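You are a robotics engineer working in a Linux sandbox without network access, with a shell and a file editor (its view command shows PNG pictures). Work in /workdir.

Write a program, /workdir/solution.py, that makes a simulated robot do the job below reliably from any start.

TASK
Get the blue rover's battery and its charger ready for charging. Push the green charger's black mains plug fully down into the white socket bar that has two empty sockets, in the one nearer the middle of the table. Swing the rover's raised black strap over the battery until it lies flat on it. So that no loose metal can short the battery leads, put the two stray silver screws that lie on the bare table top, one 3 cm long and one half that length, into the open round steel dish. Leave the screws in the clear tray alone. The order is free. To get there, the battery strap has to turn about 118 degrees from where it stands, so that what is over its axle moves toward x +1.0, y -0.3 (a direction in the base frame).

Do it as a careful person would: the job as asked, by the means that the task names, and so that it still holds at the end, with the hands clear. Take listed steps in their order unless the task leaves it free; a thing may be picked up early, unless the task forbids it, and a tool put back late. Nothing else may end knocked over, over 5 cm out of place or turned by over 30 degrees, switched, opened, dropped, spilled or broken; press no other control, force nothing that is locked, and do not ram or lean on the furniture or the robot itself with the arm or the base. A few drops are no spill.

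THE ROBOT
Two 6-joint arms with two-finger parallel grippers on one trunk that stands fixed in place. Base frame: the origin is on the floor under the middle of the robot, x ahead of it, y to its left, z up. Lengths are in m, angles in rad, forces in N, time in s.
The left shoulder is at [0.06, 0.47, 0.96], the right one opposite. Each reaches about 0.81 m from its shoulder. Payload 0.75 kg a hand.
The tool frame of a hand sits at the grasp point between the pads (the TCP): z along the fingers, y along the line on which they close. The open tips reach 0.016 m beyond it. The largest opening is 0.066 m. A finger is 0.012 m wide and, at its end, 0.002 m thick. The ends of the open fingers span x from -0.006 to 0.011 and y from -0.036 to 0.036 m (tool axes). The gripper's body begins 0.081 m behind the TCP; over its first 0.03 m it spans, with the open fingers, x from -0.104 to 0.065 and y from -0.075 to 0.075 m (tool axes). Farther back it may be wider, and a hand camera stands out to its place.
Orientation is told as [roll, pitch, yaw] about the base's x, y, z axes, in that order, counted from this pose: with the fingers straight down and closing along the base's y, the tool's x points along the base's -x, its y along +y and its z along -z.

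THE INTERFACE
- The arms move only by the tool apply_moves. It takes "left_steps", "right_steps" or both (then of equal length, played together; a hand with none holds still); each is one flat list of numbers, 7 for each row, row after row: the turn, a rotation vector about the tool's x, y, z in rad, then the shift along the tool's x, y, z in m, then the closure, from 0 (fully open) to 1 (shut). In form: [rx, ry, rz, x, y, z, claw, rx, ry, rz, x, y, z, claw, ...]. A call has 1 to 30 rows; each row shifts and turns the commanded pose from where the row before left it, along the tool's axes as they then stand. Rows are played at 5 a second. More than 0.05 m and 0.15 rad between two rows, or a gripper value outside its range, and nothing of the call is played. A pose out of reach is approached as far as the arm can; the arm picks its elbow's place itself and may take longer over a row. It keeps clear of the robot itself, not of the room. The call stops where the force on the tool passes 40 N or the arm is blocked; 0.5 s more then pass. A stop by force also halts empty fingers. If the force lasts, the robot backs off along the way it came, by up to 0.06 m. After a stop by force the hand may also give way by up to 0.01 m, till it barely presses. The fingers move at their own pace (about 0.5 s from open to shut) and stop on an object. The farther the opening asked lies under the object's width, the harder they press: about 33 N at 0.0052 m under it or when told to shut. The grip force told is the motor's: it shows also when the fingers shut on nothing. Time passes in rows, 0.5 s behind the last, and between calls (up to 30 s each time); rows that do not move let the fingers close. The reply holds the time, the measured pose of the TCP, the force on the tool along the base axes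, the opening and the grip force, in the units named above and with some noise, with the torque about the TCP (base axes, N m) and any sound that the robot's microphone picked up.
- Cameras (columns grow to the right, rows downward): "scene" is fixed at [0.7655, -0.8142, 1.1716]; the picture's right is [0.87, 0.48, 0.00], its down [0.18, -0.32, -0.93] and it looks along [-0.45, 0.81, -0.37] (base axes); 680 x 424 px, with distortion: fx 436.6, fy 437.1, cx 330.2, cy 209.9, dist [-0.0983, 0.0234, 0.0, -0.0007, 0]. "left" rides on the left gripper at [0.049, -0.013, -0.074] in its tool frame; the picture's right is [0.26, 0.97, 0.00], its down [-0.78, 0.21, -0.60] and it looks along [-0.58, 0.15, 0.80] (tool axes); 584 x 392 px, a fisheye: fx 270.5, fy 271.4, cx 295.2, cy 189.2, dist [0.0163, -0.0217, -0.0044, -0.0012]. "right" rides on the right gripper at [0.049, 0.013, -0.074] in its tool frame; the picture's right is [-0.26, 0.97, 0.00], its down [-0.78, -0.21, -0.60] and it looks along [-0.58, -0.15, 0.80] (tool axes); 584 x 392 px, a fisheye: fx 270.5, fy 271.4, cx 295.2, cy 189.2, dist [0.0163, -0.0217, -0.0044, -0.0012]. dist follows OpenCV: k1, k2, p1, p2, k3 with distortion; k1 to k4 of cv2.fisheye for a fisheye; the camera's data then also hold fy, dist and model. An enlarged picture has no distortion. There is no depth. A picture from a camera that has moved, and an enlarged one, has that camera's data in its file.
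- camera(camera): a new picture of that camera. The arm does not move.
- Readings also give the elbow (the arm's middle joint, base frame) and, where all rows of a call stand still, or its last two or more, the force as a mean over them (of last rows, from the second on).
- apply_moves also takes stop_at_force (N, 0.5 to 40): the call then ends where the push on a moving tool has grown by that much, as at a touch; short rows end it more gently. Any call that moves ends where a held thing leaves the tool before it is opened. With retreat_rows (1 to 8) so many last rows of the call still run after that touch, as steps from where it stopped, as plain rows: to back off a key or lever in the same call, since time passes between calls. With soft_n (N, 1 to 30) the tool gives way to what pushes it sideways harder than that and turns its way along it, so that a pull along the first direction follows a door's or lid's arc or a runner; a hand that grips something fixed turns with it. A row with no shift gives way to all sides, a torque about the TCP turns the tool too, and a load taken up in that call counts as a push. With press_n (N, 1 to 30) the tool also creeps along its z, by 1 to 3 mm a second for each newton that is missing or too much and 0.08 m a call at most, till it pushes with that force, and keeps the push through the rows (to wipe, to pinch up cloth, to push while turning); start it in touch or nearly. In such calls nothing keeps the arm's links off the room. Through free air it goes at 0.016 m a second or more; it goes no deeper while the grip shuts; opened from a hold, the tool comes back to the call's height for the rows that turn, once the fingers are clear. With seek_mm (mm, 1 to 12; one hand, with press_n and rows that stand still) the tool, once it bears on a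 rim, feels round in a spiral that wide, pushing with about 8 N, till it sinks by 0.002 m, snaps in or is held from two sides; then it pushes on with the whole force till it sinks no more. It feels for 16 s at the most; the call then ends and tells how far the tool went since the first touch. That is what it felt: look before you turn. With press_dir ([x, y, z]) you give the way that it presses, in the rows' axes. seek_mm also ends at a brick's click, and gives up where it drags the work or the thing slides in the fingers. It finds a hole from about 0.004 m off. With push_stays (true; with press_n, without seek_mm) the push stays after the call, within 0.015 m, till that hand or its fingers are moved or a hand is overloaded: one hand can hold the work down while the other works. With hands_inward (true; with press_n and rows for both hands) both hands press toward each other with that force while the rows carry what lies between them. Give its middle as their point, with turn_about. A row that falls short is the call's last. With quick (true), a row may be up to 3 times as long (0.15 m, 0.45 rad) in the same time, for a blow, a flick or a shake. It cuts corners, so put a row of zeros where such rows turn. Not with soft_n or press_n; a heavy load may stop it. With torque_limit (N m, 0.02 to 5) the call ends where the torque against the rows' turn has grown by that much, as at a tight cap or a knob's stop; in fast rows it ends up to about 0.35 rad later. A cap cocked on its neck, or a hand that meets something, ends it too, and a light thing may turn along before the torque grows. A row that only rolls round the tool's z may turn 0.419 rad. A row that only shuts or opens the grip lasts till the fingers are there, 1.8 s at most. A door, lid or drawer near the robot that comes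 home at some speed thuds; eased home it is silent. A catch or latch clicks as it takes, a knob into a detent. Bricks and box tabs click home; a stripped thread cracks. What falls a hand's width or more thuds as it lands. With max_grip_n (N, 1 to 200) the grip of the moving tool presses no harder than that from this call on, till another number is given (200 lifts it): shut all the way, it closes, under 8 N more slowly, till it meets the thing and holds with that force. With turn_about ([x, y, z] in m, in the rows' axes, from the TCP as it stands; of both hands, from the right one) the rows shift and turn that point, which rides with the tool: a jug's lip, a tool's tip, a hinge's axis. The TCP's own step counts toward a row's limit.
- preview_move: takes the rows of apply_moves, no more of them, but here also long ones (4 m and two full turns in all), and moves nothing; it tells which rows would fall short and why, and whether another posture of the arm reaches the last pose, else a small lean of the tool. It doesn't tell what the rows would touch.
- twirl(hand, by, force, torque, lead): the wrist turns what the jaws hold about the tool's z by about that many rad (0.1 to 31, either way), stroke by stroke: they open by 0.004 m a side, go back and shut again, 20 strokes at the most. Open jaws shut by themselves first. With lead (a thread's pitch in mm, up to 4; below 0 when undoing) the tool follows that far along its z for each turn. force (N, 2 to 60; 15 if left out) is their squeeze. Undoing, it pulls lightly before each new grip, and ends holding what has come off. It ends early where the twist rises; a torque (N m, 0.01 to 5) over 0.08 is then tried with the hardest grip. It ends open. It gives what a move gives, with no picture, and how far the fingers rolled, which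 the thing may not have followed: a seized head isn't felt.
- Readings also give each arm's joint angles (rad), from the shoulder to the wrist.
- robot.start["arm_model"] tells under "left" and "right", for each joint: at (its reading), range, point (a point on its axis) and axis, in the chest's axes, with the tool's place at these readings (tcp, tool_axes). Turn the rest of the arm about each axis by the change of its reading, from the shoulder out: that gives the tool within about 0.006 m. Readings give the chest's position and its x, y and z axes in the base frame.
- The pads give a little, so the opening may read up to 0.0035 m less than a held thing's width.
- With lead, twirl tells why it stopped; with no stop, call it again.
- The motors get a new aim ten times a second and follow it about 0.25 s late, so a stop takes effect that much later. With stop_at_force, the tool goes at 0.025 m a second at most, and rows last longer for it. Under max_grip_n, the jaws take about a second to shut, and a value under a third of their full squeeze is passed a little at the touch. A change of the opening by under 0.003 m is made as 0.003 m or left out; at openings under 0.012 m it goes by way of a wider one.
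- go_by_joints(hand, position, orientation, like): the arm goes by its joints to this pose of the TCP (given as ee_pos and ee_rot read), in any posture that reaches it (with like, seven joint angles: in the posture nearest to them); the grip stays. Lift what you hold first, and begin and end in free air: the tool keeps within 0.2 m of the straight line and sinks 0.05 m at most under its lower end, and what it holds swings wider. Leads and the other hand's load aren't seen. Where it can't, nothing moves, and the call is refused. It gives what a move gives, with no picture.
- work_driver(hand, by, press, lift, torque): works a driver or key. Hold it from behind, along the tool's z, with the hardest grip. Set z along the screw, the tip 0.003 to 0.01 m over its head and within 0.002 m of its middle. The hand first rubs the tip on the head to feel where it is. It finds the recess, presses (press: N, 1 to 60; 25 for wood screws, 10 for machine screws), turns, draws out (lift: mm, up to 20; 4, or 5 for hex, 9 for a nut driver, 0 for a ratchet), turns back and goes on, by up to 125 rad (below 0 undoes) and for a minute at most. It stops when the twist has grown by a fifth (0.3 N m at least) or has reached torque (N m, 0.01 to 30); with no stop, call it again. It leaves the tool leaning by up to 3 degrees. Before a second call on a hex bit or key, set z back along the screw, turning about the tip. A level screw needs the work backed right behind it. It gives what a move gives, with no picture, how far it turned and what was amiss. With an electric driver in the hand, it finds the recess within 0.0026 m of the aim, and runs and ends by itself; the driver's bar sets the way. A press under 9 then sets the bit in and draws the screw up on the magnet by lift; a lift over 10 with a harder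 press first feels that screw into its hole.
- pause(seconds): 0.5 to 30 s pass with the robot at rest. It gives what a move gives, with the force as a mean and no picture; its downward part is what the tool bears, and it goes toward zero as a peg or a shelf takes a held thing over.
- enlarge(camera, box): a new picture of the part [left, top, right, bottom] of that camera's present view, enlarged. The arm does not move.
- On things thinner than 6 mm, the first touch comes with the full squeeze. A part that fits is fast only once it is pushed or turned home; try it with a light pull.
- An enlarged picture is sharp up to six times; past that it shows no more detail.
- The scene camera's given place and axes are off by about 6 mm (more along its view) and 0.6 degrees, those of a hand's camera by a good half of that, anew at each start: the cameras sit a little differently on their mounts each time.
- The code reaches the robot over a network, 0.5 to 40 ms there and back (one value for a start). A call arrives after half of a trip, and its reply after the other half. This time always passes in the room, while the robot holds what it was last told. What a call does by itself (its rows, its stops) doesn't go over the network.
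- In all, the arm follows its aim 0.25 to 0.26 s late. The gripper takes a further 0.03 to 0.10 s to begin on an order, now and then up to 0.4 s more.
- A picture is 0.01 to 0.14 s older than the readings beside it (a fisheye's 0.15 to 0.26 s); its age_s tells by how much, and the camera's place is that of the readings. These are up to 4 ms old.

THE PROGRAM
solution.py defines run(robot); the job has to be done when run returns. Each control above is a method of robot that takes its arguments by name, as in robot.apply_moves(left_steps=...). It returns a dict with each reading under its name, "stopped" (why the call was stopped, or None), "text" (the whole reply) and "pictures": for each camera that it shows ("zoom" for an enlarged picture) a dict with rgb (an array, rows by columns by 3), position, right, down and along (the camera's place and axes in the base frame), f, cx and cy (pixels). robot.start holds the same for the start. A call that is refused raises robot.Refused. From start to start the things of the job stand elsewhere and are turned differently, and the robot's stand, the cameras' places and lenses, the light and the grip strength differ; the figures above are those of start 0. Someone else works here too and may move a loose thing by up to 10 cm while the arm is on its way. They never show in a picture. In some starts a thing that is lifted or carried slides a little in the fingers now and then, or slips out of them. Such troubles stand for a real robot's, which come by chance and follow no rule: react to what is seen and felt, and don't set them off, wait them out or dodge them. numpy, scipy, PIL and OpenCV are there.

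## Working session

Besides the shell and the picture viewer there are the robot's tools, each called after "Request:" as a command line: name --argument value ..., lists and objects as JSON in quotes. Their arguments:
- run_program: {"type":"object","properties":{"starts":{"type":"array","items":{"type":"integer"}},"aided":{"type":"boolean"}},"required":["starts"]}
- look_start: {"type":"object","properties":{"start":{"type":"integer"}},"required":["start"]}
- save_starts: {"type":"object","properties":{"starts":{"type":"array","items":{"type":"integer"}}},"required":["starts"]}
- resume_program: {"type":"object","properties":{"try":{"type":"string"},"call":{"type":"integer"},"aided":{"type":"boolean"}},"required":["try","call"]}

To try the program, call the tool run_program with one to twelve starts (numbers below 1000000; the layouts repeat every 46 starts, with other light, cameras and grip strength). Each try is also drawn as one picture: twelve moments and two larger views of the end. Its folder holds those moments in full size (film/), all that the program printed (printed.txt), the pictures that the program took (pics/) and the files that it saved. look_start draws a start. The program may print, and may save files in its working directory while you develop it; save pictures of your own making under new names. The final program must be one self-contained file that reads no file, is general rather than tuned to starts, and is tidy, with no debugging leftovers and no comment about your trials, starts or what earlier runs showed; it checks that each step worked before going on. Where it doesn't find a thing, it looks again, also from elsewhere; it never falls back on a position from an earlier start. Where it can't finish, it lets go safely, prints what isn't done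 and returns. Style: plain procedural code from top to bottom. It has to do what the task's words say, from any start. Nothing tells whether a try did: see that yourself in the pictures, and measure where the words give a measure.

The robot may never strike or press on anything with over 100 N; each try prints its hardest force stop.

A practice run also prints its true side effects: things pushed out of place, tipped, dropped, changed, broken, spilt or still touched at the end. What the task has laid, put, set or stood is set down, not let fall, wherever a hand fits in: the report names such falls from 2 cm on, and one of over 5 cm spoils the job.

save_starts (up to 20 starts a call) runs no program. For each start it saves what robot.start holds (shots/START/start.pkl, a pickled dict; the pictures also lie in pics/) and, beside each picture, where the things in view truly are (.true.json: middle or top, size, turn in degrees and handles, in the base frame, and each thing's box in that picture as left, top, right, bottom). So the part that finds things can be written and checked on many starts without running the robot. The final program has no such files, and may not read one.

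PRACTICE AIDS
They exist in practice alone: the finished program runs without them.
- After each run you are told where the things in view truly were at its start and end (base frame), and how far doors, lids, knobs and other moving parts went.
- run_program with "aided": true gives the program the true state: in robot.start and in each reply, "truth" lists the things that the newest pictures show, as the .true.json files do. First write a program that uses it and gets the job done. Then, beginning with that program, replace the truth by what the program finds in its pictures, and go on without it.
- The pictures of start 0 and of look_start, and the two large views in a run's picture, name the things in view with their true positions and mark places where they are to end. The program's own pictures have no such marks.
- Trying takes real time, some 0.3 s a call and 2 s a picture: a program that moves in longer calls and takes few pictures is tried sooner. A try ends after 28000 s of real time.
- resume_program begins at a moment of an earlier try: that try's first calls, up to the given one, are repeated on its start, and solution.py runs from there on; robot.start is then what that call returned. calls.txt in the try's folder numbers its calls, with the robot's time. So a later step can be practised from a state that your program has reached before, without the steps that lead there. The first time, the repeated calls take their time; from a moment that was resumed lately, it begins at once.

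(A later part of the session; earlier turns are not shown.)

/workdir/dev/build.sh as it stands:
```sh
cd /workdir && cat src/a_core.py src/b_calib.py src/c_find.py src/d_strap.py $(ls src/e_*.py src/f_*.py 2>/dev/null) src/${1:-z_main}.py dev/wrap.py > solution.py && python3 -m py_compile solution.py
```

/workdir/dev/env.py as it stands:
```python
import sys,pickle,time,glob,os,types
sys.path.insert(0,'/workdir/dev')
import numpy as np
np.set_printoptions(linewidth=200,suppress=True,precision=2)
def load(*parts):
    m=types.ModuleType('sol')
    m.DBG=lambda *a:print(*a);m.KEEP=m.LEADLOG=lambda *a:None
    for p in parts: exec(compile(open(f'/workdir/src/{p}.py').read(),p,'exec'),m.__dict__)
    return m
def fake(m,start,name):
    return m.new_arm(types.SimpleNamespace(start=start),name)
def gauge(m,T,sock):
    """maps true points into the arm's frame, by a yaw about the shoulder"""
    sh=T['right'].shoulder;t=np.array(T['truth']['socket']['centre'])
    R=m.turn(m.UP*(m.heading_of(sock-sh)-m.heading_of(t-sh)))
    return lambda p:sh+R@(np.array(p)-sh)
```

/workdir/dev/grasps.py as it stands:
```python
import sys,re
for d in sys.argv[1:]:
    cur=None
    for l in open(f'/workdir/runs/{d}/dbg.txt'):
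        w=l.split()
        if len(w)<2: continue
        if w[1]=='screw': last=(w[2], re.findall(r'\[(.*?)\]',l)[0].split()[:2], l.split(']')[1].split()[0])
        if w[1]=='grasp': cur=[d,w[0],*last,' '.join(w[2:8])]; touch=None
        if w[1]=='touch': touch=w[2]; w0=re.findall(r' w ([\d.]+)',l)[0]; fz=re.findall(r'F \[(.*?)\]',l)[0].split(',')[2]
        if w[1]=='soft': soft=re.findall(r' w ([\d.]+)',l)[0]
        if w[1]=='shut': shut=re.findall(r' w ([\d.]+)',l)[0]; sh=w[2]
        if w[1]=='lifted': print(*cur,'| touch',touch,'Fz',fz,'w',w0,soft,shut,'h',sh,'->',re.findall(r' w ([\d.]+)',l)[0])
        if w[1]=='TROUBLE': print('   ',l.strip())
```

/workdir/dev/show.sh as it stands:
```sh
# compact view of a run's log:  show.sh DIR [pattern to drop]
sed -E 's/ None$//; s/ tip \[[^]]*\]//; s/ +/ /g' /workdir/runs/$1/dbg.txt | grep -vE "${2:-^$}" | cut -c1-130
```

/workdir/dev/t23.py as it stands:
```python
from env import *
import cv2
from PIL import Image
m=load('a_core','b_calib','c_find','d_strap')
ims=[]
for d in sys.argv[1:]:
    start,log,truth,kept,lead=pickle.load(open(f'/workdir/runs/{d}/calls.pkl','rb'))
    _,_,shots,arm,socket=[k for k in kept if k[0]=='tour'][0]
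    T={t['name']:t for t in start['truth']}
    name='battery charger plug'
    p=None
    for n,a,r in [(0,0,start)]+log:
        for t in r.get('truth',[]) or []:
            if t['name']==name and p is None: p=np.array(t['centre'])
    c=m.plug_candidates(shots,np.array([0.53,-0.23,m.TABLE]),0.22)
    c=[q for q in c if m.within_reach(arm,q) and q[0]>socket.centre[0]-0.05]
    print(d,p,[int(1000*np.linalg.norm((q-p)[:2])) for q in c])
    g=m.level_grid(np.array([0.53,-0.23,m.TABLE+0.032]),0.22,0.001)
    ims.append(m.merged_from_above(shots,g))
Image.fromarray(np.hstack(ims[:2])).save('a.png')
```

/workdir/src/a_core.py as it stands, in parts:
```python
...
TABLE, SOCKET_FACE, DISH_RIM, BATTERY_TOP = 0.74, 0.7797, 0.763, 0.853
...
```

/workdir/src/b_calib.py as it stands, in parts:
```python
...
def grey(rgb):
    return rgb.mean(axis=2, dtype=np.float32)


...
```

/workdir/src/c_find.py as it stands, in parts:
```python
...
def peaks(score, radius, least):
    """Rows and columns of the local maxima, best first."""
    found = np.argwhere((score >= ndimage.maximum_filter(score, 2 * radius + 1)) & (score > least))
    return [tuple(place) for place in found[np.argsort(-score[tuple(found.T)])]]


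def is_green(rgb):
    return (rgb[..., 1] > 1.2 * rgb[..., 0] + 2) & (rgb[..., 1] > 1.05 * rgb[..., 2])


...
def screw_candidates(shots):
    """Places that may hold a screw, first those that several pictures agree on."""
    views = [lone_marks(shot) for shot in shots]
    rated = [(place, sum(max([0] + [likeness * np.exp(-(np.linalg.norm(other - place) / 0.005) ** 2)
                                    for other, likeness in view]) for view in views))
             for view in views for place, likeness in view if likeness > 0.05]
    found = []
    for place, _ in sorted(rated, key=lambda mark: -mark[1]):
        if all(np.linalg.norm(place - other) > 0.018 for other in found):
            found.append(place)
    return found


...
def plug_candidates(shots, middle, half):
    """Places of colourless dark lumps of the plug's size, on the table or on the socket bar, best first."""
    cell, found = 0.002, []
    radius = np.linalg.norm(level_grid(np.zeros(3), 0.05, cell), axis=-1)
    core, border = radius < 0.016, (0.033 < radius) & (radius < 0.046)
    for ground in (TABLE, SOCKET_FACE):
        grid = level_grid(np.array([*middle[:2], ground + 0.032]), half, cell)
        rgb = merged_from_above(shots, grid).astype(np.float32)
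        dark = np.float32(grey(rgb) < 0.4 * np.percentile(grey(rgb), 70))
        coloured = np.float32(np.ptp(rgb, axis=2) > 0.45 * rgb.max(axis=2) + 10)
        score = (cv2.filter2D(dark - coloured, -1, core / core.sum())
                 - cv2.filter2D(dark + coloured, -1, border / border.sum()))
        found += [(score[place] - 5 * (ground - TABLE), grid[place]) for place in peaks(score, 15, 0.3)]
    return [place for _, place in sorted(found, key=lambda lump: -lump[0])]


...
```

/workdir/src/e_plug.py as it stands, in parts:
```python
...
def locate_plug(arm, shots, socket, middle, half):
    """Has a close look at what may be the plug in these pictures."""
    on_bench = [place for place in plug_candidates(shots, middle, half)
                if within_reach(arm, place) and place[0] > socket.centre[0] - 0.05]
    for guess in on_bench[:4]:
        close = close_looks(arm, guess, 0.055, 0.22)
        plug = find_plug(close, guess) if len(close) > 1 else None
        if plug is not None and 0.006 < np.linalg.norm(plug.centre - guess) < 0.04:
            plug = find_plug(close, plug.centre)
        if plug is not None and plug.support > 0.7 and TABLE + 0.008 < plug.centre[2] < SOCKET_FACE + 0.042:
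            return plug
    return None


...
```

View /workdir/dev/a.png

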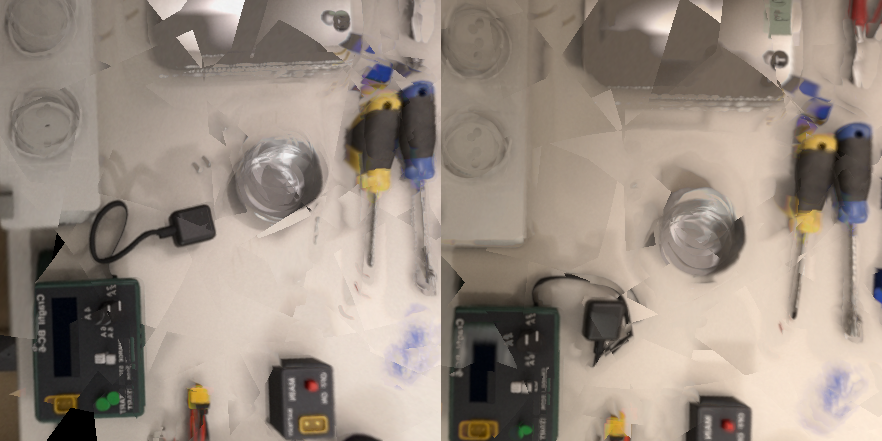

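```bash
cd /workdir && python3 - <<'E'
s=open('src/c_find.py').read()
s=s.replace("dark = np.float32(grey(rgb) < 0.4 * np.percentile(grey(rgb), 70))","dark = np.clip((0.62 - grey(rgb) / np.percentile(grey(rgb), 70)) / 0.17, 0, 1)")
s=s.replace("""    return [place for _, place in sorted(found, key=lambda lump: -lump[0])]
""","""    return best_apart(found, 0.018)
""")
s=s.replace("""        found += [(score[place] - 5 * (ground - TABLE), grid[place]) for place in peaks(score, 15, 0.3)]""","""        found += [(grid[place], score[place] - 5 * (ground - TABLE)) for place in peaks(score, 15, 0.3)]""")
s=s.replace("""    found = []
    for place, _ in sorted(rated, key=lambda mark: -mark[1]):
        if all(np.linalg.norm(place - other) > 0.018 for other in found):
            found.append(place)
    return found
""","""    return best_apart(rated, 0.018)
""")
s=s.replace("""def is_green(rgb):""",'''def best_apart(rated, gap):
    """The places of (place, rating) pairs, best first, without those that lie close to a better one."""
    found = []
    for place, _ in sorted(rated, key=lambda pair: -pair[1]):
        if all(np.linalg.norm(place - other) > gap for other in found):
            found.append(place)
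    return found


def is_green(rgb):''')
open('src/c_find.py','w').write(s)
E
sed -i 's/on_bench\[:4\]/on_bench[:5]/' src/e_plug.py; cd dev && python3 t23.py 015_start10 015_start28 015_start18 015_start24 015_start5 015_start7 014_start1 014_start12 014_start8 013_start0 013_start15 | cut -c1-110
```

```text
015_start10 [ 0.49 -0.2   0.76] [20, 233, 139, 262, 160, 167, 138, 213, 12, 208, 186, 148, 213, 95, 210, 294, 
015_start28 [ 0.48 -0.14  0.76] [20, 134, 28, 151, 227, 275, 262, 139, 81, 240, 134, 349, 251, 85, 122, 244, 2
015_start18 [ 0.52 -0.15  0.76] [22, 218, 112, 160, 152, 123, 131, 80, 111, 222, 292, 354, 255, 376, 7, 250, 1
015_start24 [ 0.48 -0.24  0.76] [8, 114, 218, 160, 212, 175, 28, 134, 208, 343, 149, 202, 241, 284, 205, 249, 
015_start5 [ 0.5  -0.28  0.76] [5, 124, 167, 252, 201, 121, 169, 182, 39, 163, 160, 280, 167, 247, 96, 166, 23
015_start7 [ 0.46 -0.25  0.76] [7, 133, 221, 17, 162, 233, 269, 220, 193, 200, 149, 116, 271, 206, 277, 161, 2
014_start1 [ 0.55 -0.24  0.76] [9, 114, 192, 30, 200, 296, 170, 163, 128, 183, 210, 244, 114, 171, 157, 161, 1
014_start12 [ 0.53 -0.21  0.76] [5, 126, 181, 141, 192, 177, 239, 194, 204, 264, 18, 93, 171, 191, 277, 204, 1
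014_start8 [ 0.45 -0.2   0.76] [3, 13, 93, 232, 148, 176, 233, 353, 184, 303, 221, 181, 192, 228, 170, 229, 13
013_start0 [ 0.52 -0.23  0.76] [6, 126, 19, 207, 193, 217, 90, 261, 135, 203, 186, 179, 204, 280, 186, 170, 12
013_start15 [ 0.52 -0.21  0.76] [4, 123, 19, 179, 135, 191, 214, 184, 80, 247, 171, 191, 124, 190, 171, 232, 1
```

```bash
cd /workdir && sh dev/build.sh
```

```text
(no output)
```

Request:
run_program --starts '[28,2,3,4,6,9]' --aided true

```text
start 28: the program ran to its end; ended at 424 s after 272 calls; force stops 0; side effects: none; picture: runs/022_start28/film.png
truly, at the start (base frame, m): battery charger plug middle [0.481, -0.145, 0.76], turned 180.0 degrees; socket middle [0.352, -0.31, 0.768], turned 90.0 degrees; battery strap middle [0.472, 0.259, 0.88], turned to 120.0 degrees (shut -3.0, open 170.0); long screw middle [0.582, -0.147, 0.742], turned 167.0 degrees; steel parts dish middle [0.58, -0.222, 0.752], turned 92.0 degrees; short screw middle [0.522, -0.289, 0.742], turned 161.0 degrees; charge current dial middle [0.408, -0.121, 0.793], turned to 0.0 degrees (shut 0.0, open 180.0); motor nut middle [0.416, 0.236, 0.827], turned 75.0 degrees; balance wire middle [0.45, 0.121, 0.798]; balance wire middle [0.453, 0.119, 0.799]; balance wire middle [0.456, 0.118, 0.798]; motor nut middle [0.441, 0.228, 0.827], turned 75.0 degrees; balance wire middle [0.458, 0.118, 0.798]; charger mode switch middle [0.407, -0.08, 0.789], slid to 0.0 (shut 0.0, open 0.01); battery power lead middle [0.484, 0.092, 0.799]; motor nut middle [0.425, 0.265, 0.827], turned 75.0 degrees
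truly, at the end (base frame, m): battery charger plug middle [0.352, -0.31, 0.784], turned 90.0 degrees; socket middle [0.352, -0.31, 0.768], turned 90.0 degrees; battery strap middle [0.519, 0.246, 0.852], turned to -0.4 degrees (shut -3.0, open 170.0); long screw middle [0.573, -0.235, 0.749], turned -155.0 degrees; steel parts dish middle [0.58, -0.222, 0.752], turned 92.0 degrees; short screw middle [0.572, -0.214, 0.749], turned -144.0 degrees; slotted wall panel middle [0.408, 0.332, 0.849], turned 76.0 degrees; motor nut middle [0.418, 0.235, 0.827], turned 76.0 degrees; motor nut middle [0.443, 0.226, 0.827], turned 76.0 degrees; rover battery middle [0.518, 0.267, 0.839], turned 76.0 degrees; drive wheel middle [0.394, 0.256, 0.778], turned to 0.0 degrees (shut 0.0, open 360.0); rover chassis middle [0.559, 0.397, 0.805], turned 76.0 degrees; battery charger cord middle [0.4, -0.255, 0.776]; organiser lid middle [0.525, 0.623, 0.818], turned to 91.0 degrees (shut 0.0, open 92.0); controller module middle [0.594, 0.338, 0.849], turned 76.0 degrees; timber stand middle [0.524, 0.281, 0.776], turned 76.0 degrees
truly, parts that move: battery strap turns from -3 (shut) to 170 (open) degrees: 120 at the start, -0.4 to 120 on the way, -0.4 at the end; charge current dial turns from 0 (shut) to 180 (open) degrees: 0 at the start, 0 to 0 on the way, 0 at the end; charger mode switch slides from 0 (shut) to 10 (open) mm: 0 at the start, 0 to 0 on the way, 0 at the end; start button slides from 0 (shut) to 2 (open) mm: -0 at the start, -0 to -0 on the way, -0 at the end; drive wheel turns from 0 (shut) to 360 (open) degrees: 0 at the start, 0 to 0 on the way, 0 at the end; drive wheel turns from 0 (shut) to 360 (open) degrees: 0 at the start, 0 to 0 on the way, 0 at the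 end; drive wheel turns from 0 (shut) to 360 (open) degrees: 0 at the start, 0 to 0 on the way, 0 at the end; organiser lid turns from 0 (shut) to 92 (open) degrees: 91 at the start, 91 to 91 on the way, 91 at the end

start 2: the program ran to its end; ended at 568 s after 360 calls; force stops 0; side effects: none; picture: runs/022_start2/film.png
truly, at the start (base frame, m): battery charger plug middle [0.48, -0.255, 0.761], turned 48.0 degrees; socket middle [0.352, -0.26, 0.768], turned 90.0 degrees; battery strap middle [0.472, 0.309, 0.88], turned to 120.0 degrees (shut -3.0, open 170.0); long screw middle [0.528, -0.125, 0.742], turned -172.0 degrees; steel parts dish middle [0.59, -0.2, 0.752], turned 90.0 degrees; short screw middle [0.532, -0.286, 0.742], turned 72.0 degrees; charge current dial middle [0.408, -0.071, 0.793], turned to 0.0 degrees (shut 0.0, open 180.0); charger mode switch middle [0.407, -0.03, 0.789], slid to 0.0 (shut 0.0, open 0.01); battery charger cord middle [0.467, -0.204, 0.754]; battery charger middle [0.385, -0.035, 0.762], turned 90.0 degrees; start button middle [0.407, 0.012, 0.788], slid to -0.0 (shut 0.0, open 0.002); balance wire middle [0.45, 0.171, 0.798]; balance wire middle [0.453, 0.169, 0.799]; balance board middle [0.34, 0.105, 0.744], turned 90.0 degrees; balance wire middle [0.456, 0.168, 0.798]; balance board lead middle [0.344, 0.061, 0.746]
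truly, at the end (base frame, m): battery charger plug middle [0.352, -0.26, 0.784], turned 90.0 degrees; socket middle [0.352, -0.26, 0.768], turned 90.0 degrees; battery strap middle [0.519, 0.296, 0.852], turned to -0.4 degrees (shut -3.0, open 170.0); long screw middle [0.513, -0.22, 0.749], turned -149.0 degrees; steel parts dish middle [0.518, -0.208, 0.752], turned 83.0 degrees; short screw middle [0.514, -0.201, 0.749], turned 30.0 degrees; slotted wall panel middle [0.408, 0.382, 0.849], turned 76.0 degrees; rover battery middle [0.518, 0.317, 0.839], turned 76.0 degrees; drive wheel middle [0.394, 0.306, 0.778], turned to 0.0 degrees (shut 0.0, open 360.0); rover chassis middle [0.56, 0.447, 0.805], turned 76.0 degrees; controller module middle [0.595, 0.388, 0.849], turned 76.0 degrees; timber stand middle [0.524, 0.331, 0.776], turned 76.0 degrees; organiser lid middle [0.525, 0.673, 0.818], turned to 91.0 degrees (shut 0.0, open 92.0); kitchen scale middle [0.57, -0.405, 0.749], turned 90.0 degrees; battery charger cord middle [0.41, -0.207, 0.758]; balance wire middle [0.451, 0.17, 0.798]
truly, parts that move: battery strap turns from -3 (shut) to 170 (open) degrees: 120 at the start, -0.4 to 120 on the way, -0.4 at the end; charge current dial turns from 0 (shut) to 180 (open) degrees: 0 at the start, 0 to 0 on the way, 0 at the end; charger mode switch slides from 0 (shut) to 10 (open) mm: 0 at the start, 0 to 0 on the way, 0 at the end; start button slides from 0 (shut) to 2 (open) mm: -0 at the start, -0 to -0 on the way, -0 at the end; drive wheel turns from 0 (shut) to 360 (open) degrees: 0 at the start, 0 to 0 on the way, 0 at the end; organiser lid turns from 0 (shut) to 92 (open) degrees: 91 at the start, 91 to 91 on the way, 91 at the end; drive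 wheel turns from 0 (shut) to 360 (open) degrees: 0 at the start, 0 to 0 on the way, 0 at the end; drive wheel turns from 0 (shut) to 360 (open) degrees: 0 at the start, 0 to 0 on the way, 0 at the end
196 TROUBLE the dish was not where it had been seen

start 3: the program ran to its end; ended at 442 s after 280 calls; force stops 0; side effects: none; picture: runs/022_start3/film.png
truly, at the start (base frame, m): battery charger plug middle [0.48, -0.364, 0.761], turned 118.0 degrees; socket middle [0.352, -0.36, 0.768], turned 90.0 degrees; battery strap middle [0.472, 0.209, 0.88], turned to 120.0 degrees (shut -3.0, open 170.0); long screw middle [0.54, -0.081, 0.742], turned 144.0 degrees; steel parts dish middle [0.577, -0.263, 0.752], turned -128.0 degrees; short screw middle [0.548, -0.382, 0.742], turned -9.0 degrees; balance wire middle [0.45, 0.071, 0.798]; balance wire middle [0.453, 0.069, 0.799]; balance wire middle [0.456, 0.068, 0.798]; motor nut middle [0.417, 0.186, 0.827], turned 75.0 degrees; balance wire middle [0.458, 0.068, 0.798]; battery power lead middle [0.484, 0.042, 0.799]; battery return lead middle [0.495, 0.04, 0.796]; start button middle [0.407, -0.088, 0.788], slid to -0.0 (shut 0.0, open 0.002); balance board middle [0.34, 0.005, 0.744], turned 90.0 degrees; balance board lead middle [0.344, -0.039, 0.746]
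truly, at the end (base frame, m): battery charger plug middle [0.352, -0.36, 0.783], turned 90.0 degrees; socket middle [0.352, -0.36, 0.768], turned 90.0 degrees; battery strap middle [0.518, 0.196, 0.852], turned to -0.4 degrees (shut -3.0, open 170.0); long screw middle [0.573, -0.274, 0.749], turned -157.0 degrees; steel parts dish middle [0.577, -0.263, 0.752], turned -128.0 degrees; short screw middle [0.575, -0.257, 0.749], turned 24.0 degrees; slotted wall panel middle [0.407, 0.283, 0.849], turned 75.0 degrees; organiser lid middle [0.525, 0.573, 0.818], turned to 91.0 degrees (shut 0.0, open 92.0); motor nut middle [0.426, 0.214, 0.827], turned 75.0 degrees; battery charger cord middle [0.427, -0.302, 0.765]; motor nut middle [0.451, 0.208, 0.827], turned 75.0 degrees; motor nut middle [0.417, 0.185, 0.827], turned 75.0 degrees; rover battery middle [0.517, 0.217, 0.839], turned 75.0 degrees; rover chassis middle [0.559, 0.347, 0.805], turned 75.0 degrees; terminal block middle [0.442, 0.634, 0.75], turned 45.0 degrees; motor nut middle [0.442, 0.177, 0.827], turned 75.0 degrees
truly, parts that move: battery strap turns from -3 (shut) to 170 (open) degrees: 120 at the start, -0.4 to 120 on the way, -0.4 at the end; start button slides from 0 (shut) to 2 (open) mm: -0 at the start, -0 to -0 on the way, -0 at the end; drive wheel turns from 0 (shut) to 360 (open) degrees: 0 at the start, 0 to 0 on the way, 0 at the end; organiser lid turns from 0 (shut) to 92 (open) degrees: 91 at the start, 91 to 91 on the way, 91 at the end; charge current dial turns from 0 (shut) to 180 (open) degrees: 0 at the start, 0 to 0 on the way, 0 at the end; drive wheel turns from 0 (shut) to 360 (open) degrees: 0 at the start, 0 to 0 on the way, 0 at the end; drive wheel turns from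 0 (shut) to 360 (open) degrees: 0 at the start, 0 to 0 on the way, 0 at the end; charger mode switch slides from 0 (shut) to 10 (open) mm: 0 at the start, 0 to 0 on the way, 0 at the end

start 4: the program ran to its end; ended at 634 s after 397 calls; force stops 1, the hardest at 40 N; side effects: none; picture: runs/022_start4/film.png
truly, at the start (base frame, m): battery charger plug middle [0.48, -0.298, 0.761], turned 52.0 degrees; socket middle [0.352, -0.36, 0.768], turned 90.0 degrees; battery strap middle [0.472, 0.209, 0.88], turned to 120.0 degrees (shut -3.0, open 170.0); steel parts dish middle [0.577, -0.314, 0.752], turned -9.0 degrees; motor nut middle [0.416, 0.186, 0.827], turned 75.0 degrees; motor nut middle [0.441, 0.178, 0.827], turned 75.0 degrees; balance wire middle [0.45, 0.071, 0.798]; balance wire middle [0.453, 0.069, 0.799]; balance wire middle [0.456, 0.068, 0.798]; balance wire middle [0.458, 0.068, 0.798]; motor nut middle [0.425, 0.215, 0.827], turned 75.0 degrees; motor nut middle [0.45, 0.209, 0.827], turned 75.0 degrees; battery power lead middle [0.484, 0.042, 0.799]; battery return lead middle [0.495, 0.04, 0.796]; charge current dial middle [0.408, -0.171, 0.793], turned to 0.0 degrees (shut 0.0, open 180.0); balance board middle [0.34, 0.005, 0.744], turned 90.0 degrees
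truly, at the end (base frame, m): battery charger plug middle [0.352, -0.36, 0.782], turned 90.0 degrees; socket middle [0.352, -0.36, 0.768], turned 90.0 degrees; battery strap middle [0.517, 0.197, 0.852], turned to -0.4 degrees (shut -3.0, open 170.0); long screw middle [0.617, -0.25, 0.749], turned -159.0 degrees; steel parts dish middle [0.626, -0.238, 0.752], turned -18.0 degrees; short screw middle [0.619, -0.235, 0.749], turned -154.0 degrees; slotted wall panel middle [0.407, 0.283, 0.849], turned 75.0 degrees; battery charger cord middle [0.43, -0.297, 0.769]; organiser lid middle [0.525, 0.573, 0.818], turned to 91.0 degrees (shut 0.0, open 92.0); motor nut middle [0.426, 0.215, 0.827], turned 75.0 degrees; motor nut middle [0.45, 0.209, 0.827], turned 75.0 degrees; motor nut middle [0.417, 0.186, 0.827], turned 75.0 degrees; terminal block middle [0.452, 0.602, 0.75], turned 33.0 degrees; rover battery middle [0.516, 0.217, 0.839], turned 75.0 degrees; motor nut middle [0.441, 0.178, 0.827], turned 75.0 degrees; rover chassis middle [0.559, 0.347, 0.805], turned 75.0 degrees
truly, parts that move: battery strap turns from -3 (shut) to 170 (open) degrees: 120 at the start, -0.4 to 120 on the way, -0.4 at the end; charge current dial turns from 0 (shut) to 180 (open) degrees: 0 at the start, 0 to 0 on the way, 0 at the end; drive wheel turns from 0 (shut) to 360 (open) degrees: 0 at the start, 0 to 0 on the way, 0 at the end; drive wheel turns from 0 (shut) to 360 (open) degrees: 0 at the start, 0 to 0 on the way, 0 at the end; drive wheel turns from 0 (shut) to 360 (open) degrees: 0 at the start, 0 to 0 on the way, 0 at the end; organiser lid turns from 0 (shut) to 92 (open) degrees: 91 at the start, 91 to 91 on the way, 91 at the end; charger mode switch slides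 from 0 (shut) to 10 (open) mm: 0 at the start, 0 to 0 on the way, 0 at the end; start button slides from 0 (shut) to 2 (open) mm: -0 at the start, -0 to -0 on the way, -0 at the end
124 TROUBLE the plug slipped from the fingers
250 TROUBLE the dish was not where it had been seen

start 6: the program ran to its end; ended at 497 s after 312 calls; force stops 0; side effects: none; picture: runs/022_start6/film.png
truly, at the start (base frame, m): battery charger plug middle [0.506, -0.276, 0.761], turned -4.0 degrees; socket middle [0.352, -0.36, 0.768], turned 90.0 degrees; battery strap middle [0.472, 0.209, 0.88], turned to 120.0 degrees (shut -3.0, open 170.0); long screw middle [0.535, -0.19, 0.742], turned -19.0 degrees; steel parts dish middle [0.59, -0.3, 0.752], turned 90.0 degrees; short screw middle [0.637, -0.37, 0.742], turned 110.0 degrees; motor nut middle [0.417, 0.186, 0.827], turned 75.0 degrees; motor nut middle [0.441, 0.178, 0.827], turned 75.0 degrees; balance wire middle [0.45, 0.071, 0.798]; balance wire middle [0.453, 0.069, 0.799]; balance wire middle [0.456, 0.068, 0.798]; balance wire middle [0.458, 0.068, 0.798]; motor nut middle [0.426, 0.215, 0.827], turned 75.0 degrees; battery power lead middle [0.484, 0.042, 0.799]; battery return lead middle [0.495, 0.04, 0.796]; slotted wall panel middle [0.407, 0.283, 0.849], turned 75.0 degrees
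truly, at the end (base frame, m): battery charger plug middle [0.352, -0.36, 0.783], turned 90.0 degrees; socket middle [0.352, -0.36, 0.768], turned 90.0 degrees; battery strap middle [0.519, 0.196, 0.852], turned to -0.4 degrees (shut -3.0, open 170.0); long screw middle [0.599, -0.306, 0.749], turned 16.0 degrees; steel parts dish middle [0.59, -0.3, 0.752], turned 90.0 degrees; short screw middle [0.588, -0.3, 0.749], turned -154.0 degrees; slotted wall panel middle [0.408, 0.282, 0.849], turned 76.0 degrees; organiser lid middle [0.525, 0.573, 0.818], turned to 91.0 degrees (shut 0.0, open 92.0); battery charger cord middle [0.411, -0.308, 0.761]; motor nut middle [0.427, 0.213, 0.827], turned 76.0 degrees; motor nut middle [0.451, 0.208, 0.827], turned 76.0 degrees; motor nut middle [0.418, 0.185, 0.827], turned 76.0 degrees; rover battery middle [0.518, 0.217, 0.839], turned 76.0 degrees; rover chassis middle [0.56, 0.347, 0.805], turned 76.0 degrees; motor nut middle [0.443, 0.176, 0.827], turned 76.0 degrees; controller module middle [0.594, 0.288, 0.849], turned 76.0 degrees
truly, parts that move: battery strap turns from -3 (shut) to 170 (open) degrees: 120 at the start, -0.4 to 120 on the way, -0.4 at the end; charge current dial turns from 0 (shut) to 180 (open) degrees: 0 at the start, 0 to 0 on the way, 0 at the end; drive wheel turns from 0 (shut) to 360 (open) degrees: 0 at the start, 0 to 0 on the way, 0 at the end; organiser lid turns from 0 (shut) to 92 (open) degrees: 91 at the start, 91 to 91 on the way, 91 at the end; charger mode switch slides from 0 (shut) to 10 (open) mm: 0 at the start, 0 to 0 on the way, 0 at the end; start button slides from 0 (shut) to 2 (open) mm: -0 at the start, -0 to -0 on the way, -0 at the end; main switch slides from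 0 (shut) to 10 (open) mm: 0 at the start, 0 to 0 on the way, 0 at the end; kitchen scale tare button slides from 0 (shut) to 2 (open) mm: -0 at the start, -0 to -0 on the way, -0 at the end
119 TROUBLE the plug slipped from the fingers

start 9: the program ran to its end; ended at 407 s after 265 calls; force stops 1, the hardest at 40 N; side effects: none; picture: runs/022_start9/film.png
truly, at the start (base frame, m): battery charger plug middle [0.464, -0.23, 0.761], turned 104.0 degrees; socket middle [0.352, -0.31, 0.768], turned 90.0 degrees; battery strap middle [0.472, 0.259, 0.88], turned to 120.0 degrees (shut -3.0, open 170.0); steel parts dish middle [0.577, -0.235, 0.752], turned -173.0 degrees; short screw middle [0.491, -0.284, 0.742], turned -129.0 degrees; balance wire middle [0.45, 0.121, 0.798]; balance wire middle [0.453, 0.119, 0.799]; balance wire middle [0.456, 0.118, 0.798]; balance wire middle [0.458, 0.118, 0.798]; battery power lead middle [0.484, 0.092, 0.799]; battery return lead middle [0.495, 0.09, 0.796]; balance board middle [0.34, 0.055, 0.744], turned 90.0 degrees; drive wheel middle [0.393, 0.258, 0.778], turned to 0.0 degrees (shut 0.0, open 360.0); slotted wall panel middle [0.407, 0.334, 0.849], turned 75.0 degrees; start button middle [0.407, -0.038, 0.788], slid to -0.0 (shut 0.0, open 0.002); balance board lead middle [0.344, 0.011, 0.746]
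truly, at the end (base frame, m): battery charger plug middle [0.352, -0.31, 0.784], turned 90.0 degrees; socket middle [0.352, -0.31, 0.768], turned 90.0 degrees; battery strap middle [0.519, 0.246, 0.852], turned to -0.4 degrees (shut -3.0, open 170.0); long screw middle [0.568, -0.233, 0.749], turned -156.0 degrees; steel parts dish middle [0.577, -0.235, 0.752], turned -173.0 degrees; short screw middle [0.578, -0.244, 0.749], turned -158.0 degrees; slotted wall panel middle [0.407, 0.332, 0.849], turned 76.0 degrees; motor nut middle [0.427, 0.263, 0.827], turned 76.0 degrees; motor nut middle [0.418, 0.235, 0.827], turned 76.0 degrees; motor nut middle [0.443, 0.227, 0.827], turned 76.0 degrees; rover battery middle [0.518, 0.267, 0.839], turned 76.0 degrees; drive wheel middle [0.394, 0.256, 0.778], turned to 0.0 degrees (shut 0.0, open 360.0); rover chassis middle [0.559, 0.397, 0.805], turned 76.0 degrees; organiser lid middle [0.525, 0.623, 0.818], turned to 91.0 degrees (shut 0.0, open 92.0); controller module middle [0.594, 0.338, 0.849], turned 76.0 degrees; battery charger cord middle [0.407, -0.259, 0.76]
truly, parts that move: battery strap turns from -3 (shut) to 170 (open) degrees: 120 at the start, -0.4 to 120 on the way, -0.4 at the end; drive wheel turns from 0 (shut) to 360 (open) degrees: 0 at the start, 0 to 0 on the way, 0 at the end; start button slides from 0 (shut) to 2 (open) mm: -0 at the start, -0 to -0 on the way, -0 at the end; charger mode switch slides from 0 (shut) to 10 (open) mm: 0 at the start, 0 to 0 on the way, 0 at the end; drive wheel turns from 0 (shut) to 360 (open) degrees: 0 at the start, 0 to 0 on the way, 0 at the end; drive wheel turns from 0 (shut) to 360 (open) degrees: 0 at the start, 0 to 0 on the way, 0 at the end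; organiser lid turns from 0 (shut) to 92 (open) degrees: 91 at the start, 91 to 91 on the way, 91 at the end; drive wheel turns from 0 (shut) to 360 (open) degrees: 0 at the start, 0 to 0 on the way, 0 at the end
```

```bash
cd /workdir && for d in 28 2 3 4 6 9; do echo == $d; sh dev/show.sh 022_start$d | grep -E "push| in [0-9]|stop|TROUB" | cut -c1-100; done; python3 dev/grasps.py 022_start{28,2,3,4,6,9} | tr -d "'[]," | grep -v TROUB| cut -c1-150
```

```text
== 28
128 in 16.8 err [1.8 0.9 7.8] F [-2.1, -2.6, 33.5] w 0.0352
136 in 11.6 err [ 0. -0.1 2.6] F [-0.9, -2.0, 13.9] w 0.0352
137 push 4.2 err [1.8 0.5 7.2] F [-2.5, -1.8, 26.7] w 0.0352
138 push 2.8 err [2.6 1.1 8.8] F [-4.4, -2.4, 30.3] w 0.0352
139 push 0.2 snap err [3.7 1.7 9.2] F [-2.9, -1.8, 27.4] w 0.0352
== 2
122 in 12.2 err [0.3 0.1 3.2] F [0.6, -2.7, 16.0] w 0.0352
123 push 5.1 err [2.1 1.2 8.1] F [1.6, -2.4, 22.9] w 0.0352
124 push 4.3 err [ 2.5 1.8 10.3] F [-0.1, -2.8, 26.9] w 0.0352
125 push 1.9 err [ 3.4 2.2 10.9] F [0.4, -3.9, 26.9] w 0.0352
126 push -0.5 snap err [ 4.4 3.1 11.5] F [1.3, -2.5, 30.9] w 0.0352
196 TROUBLE the dish was not where it had been seen
== 3
142 in 10.8 err [-0.1 -1.4 1.8] F [-2.9, -4.8, 10.6] w 0.0353
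143 push 4.1 err [ 1.8 -0.3 7.1] F [0.9, -3.1, 22.4] w 0.0352
144 push 2.6 err [3. 0.2 8.6] F [0.3, -3.0, 27.4] w 0.0351
145 push -1.3 snap err [4.2 0.5 7.7] F [1.8, -1.1, 25.7] w 0.0351
== 4
124 stop stopped in row 7 (right hand): the held thing left the tool; the commanded pose is now the 
124 TROUBLE the plug slipped from the fingers
169 in 11.1 err [-0. -0.4 2.1] F [1.0, -2.3, 13.8] w 0.035
170 push 3.3 err [2. 0.3 6.3] F [-0.3, -2.9, 25.3] w 0.035
171 push 2.4 err [3.2 0.8 8.4] F [-3.8, -2.2, 31.5] w 0.035
180 push 3.6 err [1.4 0.1 6.6] F [-3.3, -1.3, 27.8] w 0.0117
181 push -1.1 snap err [1.9 0.4 4.9] F [-0.9, -0.2, 23.4] w 0.0117
243 stop stopped in row 1 (right hand): the force on the tool passed its limit at 40 N (the readings
243 soft err [0. 0. 0.] F [-6.0, -0.9, 2.0] w 0.0053 stopped in row 1 (right hand): the force on the
250 TROUBLE the dish was not where it had been seen
== 6
119 stop stopped in row 18 (right hand): the held thing left the tool; the commanded pose is now the
119 TROUBLE the plug slipped from the fingers
175 in 11.1 err [0.6 0.2 2.1] F [-1.9, 1.5, 11.6] w 0.0351
176 push 3.6 err [2.4 0.9 6.6] F [-2.2, 1.4, 19.5] w 0.0351
177 push 2.6 err [3.3 1. 8.6] F [-2.8, 1.9, 25.4] w 0.0351
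178 push -1.6 snap err [4.8 1.4 7.4] F [-0.7, 2.9, 23.7] w 0.0351
== 9
131 in 11.1 err [0.5 0.2 2.1] F [0.5, 1.0, 11.1] w 0.0351
132 push 3.4 err [2.4 1. 6.4] F [0.3, 1.0, 22.1] w 0.0351
133 push 2.3 err [3.4 1.5 8.3] F [0.0, 1.8, 25.7] w 0.0351
134 push -1.0 snap err [4.2 1.9 8. ] F [1.0, 1.4, 22.0] w 0.0351
201 stop stopped in row 1 (right hand): the force on the tool passed its limit at 40 N (the readings
201 soft err [0. 0. 0.] F [-3.5, -3.4, 1.4] w 0.0044 stopped in row 1 (right hand): the force on the
022_start28 185 short 0.5161 -0.2774 342 skew 0 pitch 0 roll 0 | touch 1.4 Fz  13.2 w 0.0133 0.0052 0.0048 h 1.1 -> 0.0048
022_start28 231 long 0.5736 -0.1338 348 skew 5 pitch -14 roll 0 | touch 1.7 Fz  12.8 w 0.0144 0.0052 0.0048 h 2.2 -> 0.0048
022_start2 172 short 0.5284 -0.2851 252 skew 0 pitch 0 roll 0 | touch -0.2 Fz  15.9 w 0.0131 0.0053 0.0047 h -0.4 -> 0.0047
022_start2 240 short 0.5284 -0.2861 252 skew 0 pitch 0 roll 0 | touch -0.6 Fz  13.8 w 0.0135 0.0051 0.0047 h -0.5 -> 0.0047
022_start2 321 long 0.5257 -0.1228 6 skew 5 pitch -2 roll 0 | touch -0.3 Fz  12.3 w 0.0139 0.0051 0.0047 h 0.2 -> 0.0047
022_start3 191 short 0.5528 -0.3762 174 skew 0 pitch 0 roll 0 | touch -1.5 Fz  11.4 w 0.0128 0.005 0.0045 h -1.7 -> 0.0045
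022_start3 236 long 0.5419 -0.0763 324 skew 22 pitch -20 roll 0 | touch -2.1 Fz  12.5 w 0.0181 0.0043 0.0039 h -1.3 -> 0.0039
022_start4 226 short 0.5684 -0.4013 84 skew 0 pitch 0 roll 0 | touch -0.6 Fz  15.0 w 0.0136 0.0053 0.0048 h -0.4 -> 0.0048
022_start4 296 short 0.5689 -0.4028 90 skew 0 pitch 0 roll 0 | touch -0.9 Fz  14.4 w 0.0125 0.0055 0.0048 h -0.7 -> 0.0048
022_start4 360 long 0.6133 -0.1456 336 skew 11 pitch -25 roll 0 | touch -0.3 Fz  9.2 w 0.0154 0.0048 0.0044 h 0.6 -> 0.0044
022_start6 224 short 0.6476 -0.3807 288 skew 0 pitch 0 roll 4 | touch 0.5 Fz  12.8 w 0.0138 0.0053 0.0048 h 1.0 -> 0.0048
022_start6 272 long 0.5482 -0.1984 162 skew 0 pitch 0 roll 0 | touch 1.3 Fz  11.4 w 0.013 0.0051 0.0048 h 1.4 -> 0.0048
022_start9 180 long 0.6119 -0.0873 66 skew -5 pitch -31 roll 0 | touch -0.8 Fz  11.7 w 0.0144 0.0044 0.0039 h 0.9 -> 0.0039
022_start9 228 short 0.4882 -0.2762 54 skew 0 pitch 0 roll 0 | touch -0.2 Fz  11.8 w 0.0133 0.0052 0.0048 h -0.4 -> 0.0048
```

```bash
cd /workdir && python3 - <<'E'
import pickle,numpy as np
for d,c in (('022_start4',124),('022_start6',119),('015_start28',114)):
    start,log,truth,kept,lead=pickle.load(open(f'runs/{d}/calls.pkl','rb'))
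    print(d)
    for i in range(c-4,c+1):
        n,a,r=log[i]
        if 'right_ee_pos' in r: print(' ',i+1,n,len(a.get('right_steps',[]))//7,np.round(r['right_ee_pos'],3),np.round(r['right_ee_rot'],2),r['right_wrist_force'],r['right_grip_width'],r['right_gripper_force'],r['text'].partition('heard:')[2][:40].replace('\n',' '))
    for n,a,r in log[c:]:
        t=[t for t in r.get('truth',[]) or [] if t['name']=='battery charger plug']
        if t: print('  after',t[0]['centre'],t[0]['yaw'],t[0]['tilt']); break
E
```

```text
022_start4
  121 apply_moves 4 [ 0.482 -0.293  0.837] [ 0.03 -0.04 -0.66] [1.7, 0.0, -6.6] 0.0499 0.1 
  122 apply_moves 7 [ 0.481 -0.298  0.782] [ 0.02 -0.04 -0.66] [4.3, 3.0, 6.7] 0.0499 0.0 
  123 apply_moves 4 [ 0.481 -0.298  0.782] [ 0.02 -0.04 -0.66] [-4.7, -1.5, 5.3] 0.0352 32.9 
  124 apply_moves 9 [ 0.483 -0.297  0.831] [ 0.02 -0.04 -0.66] [-6.5, -2.3, -0.4] 0.0 25.6 
  125 apply_moves 3 [ 0.486 -0.295  0.856] [ 0.04 -0.04 -0.66] [-0.8, -1.0, -9.2] 0.0 26.1 
  after [0.477, -0.298, 0.761] 49.0 2
022_start6
  116 apply_moves 2 [ 0.506 -0.283  0.783] [-0.05 -0.   -1.68] [14.6, 6.6, -7.0] 0.0499 0.0 
  117 apply_moves 4 [ 0.505 -0.284  0.784] [-0.05 -0.   -1.68] [3.9, 1.7, -1.4] 0.0349 33.3 
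  118 apply_moves 10 [ 0.504 -0.282  0.838] [-0.06  0.   -1.68] [-0.8, 0.8, -10.8] 0.0349 33.5 
  119 apply_moves 27 [ 0.471 -0.308  0.842] [-0.    0.05 -0.56] [-2.8, -0.6, -1.1] 0.0 26.1 
  120 go_by_joints 0 [ 0.468 -0.309  0.842] [-0.02  0.06 -0.57] [9.4, 3.4, -4.4] 0.0 25.8 
  after [0.506, -0.262, 0.761] 14.0 4
015_start28
  111 apply_moves 4 [ 0.481 -0.115  0.827] [-0.09  0.33  1.52] [-20.9, -20.2, 0.6] 0.05 0.1 
  112 apply_moves 7 [ 0.481 -0.129  0.779] [-0.09  0.32  1.53] [1.9, 2.8, 4.2] 0.05 0.1 
  113 apply_moves 4 [ 0.481 -0.129  0.778] [-0.09  0.33  1.53] [9.0, 10.2, 8.0] 0.0352 33.1 
  114 apply_moves 10 [ 0.482 -0.129  0.831] [-0.09  0.32  1.52] [4.7, 5.2, 0.2] 0.0 25.3 
  115 apply_moves 2 [ 0.484 -0.123  0.856] [-0.1   0.31  1.52] [3.0, 2.2, -7.3] 0.0 26.3 
  after [0.474, -0.143, 0.76] -178.0 23
```

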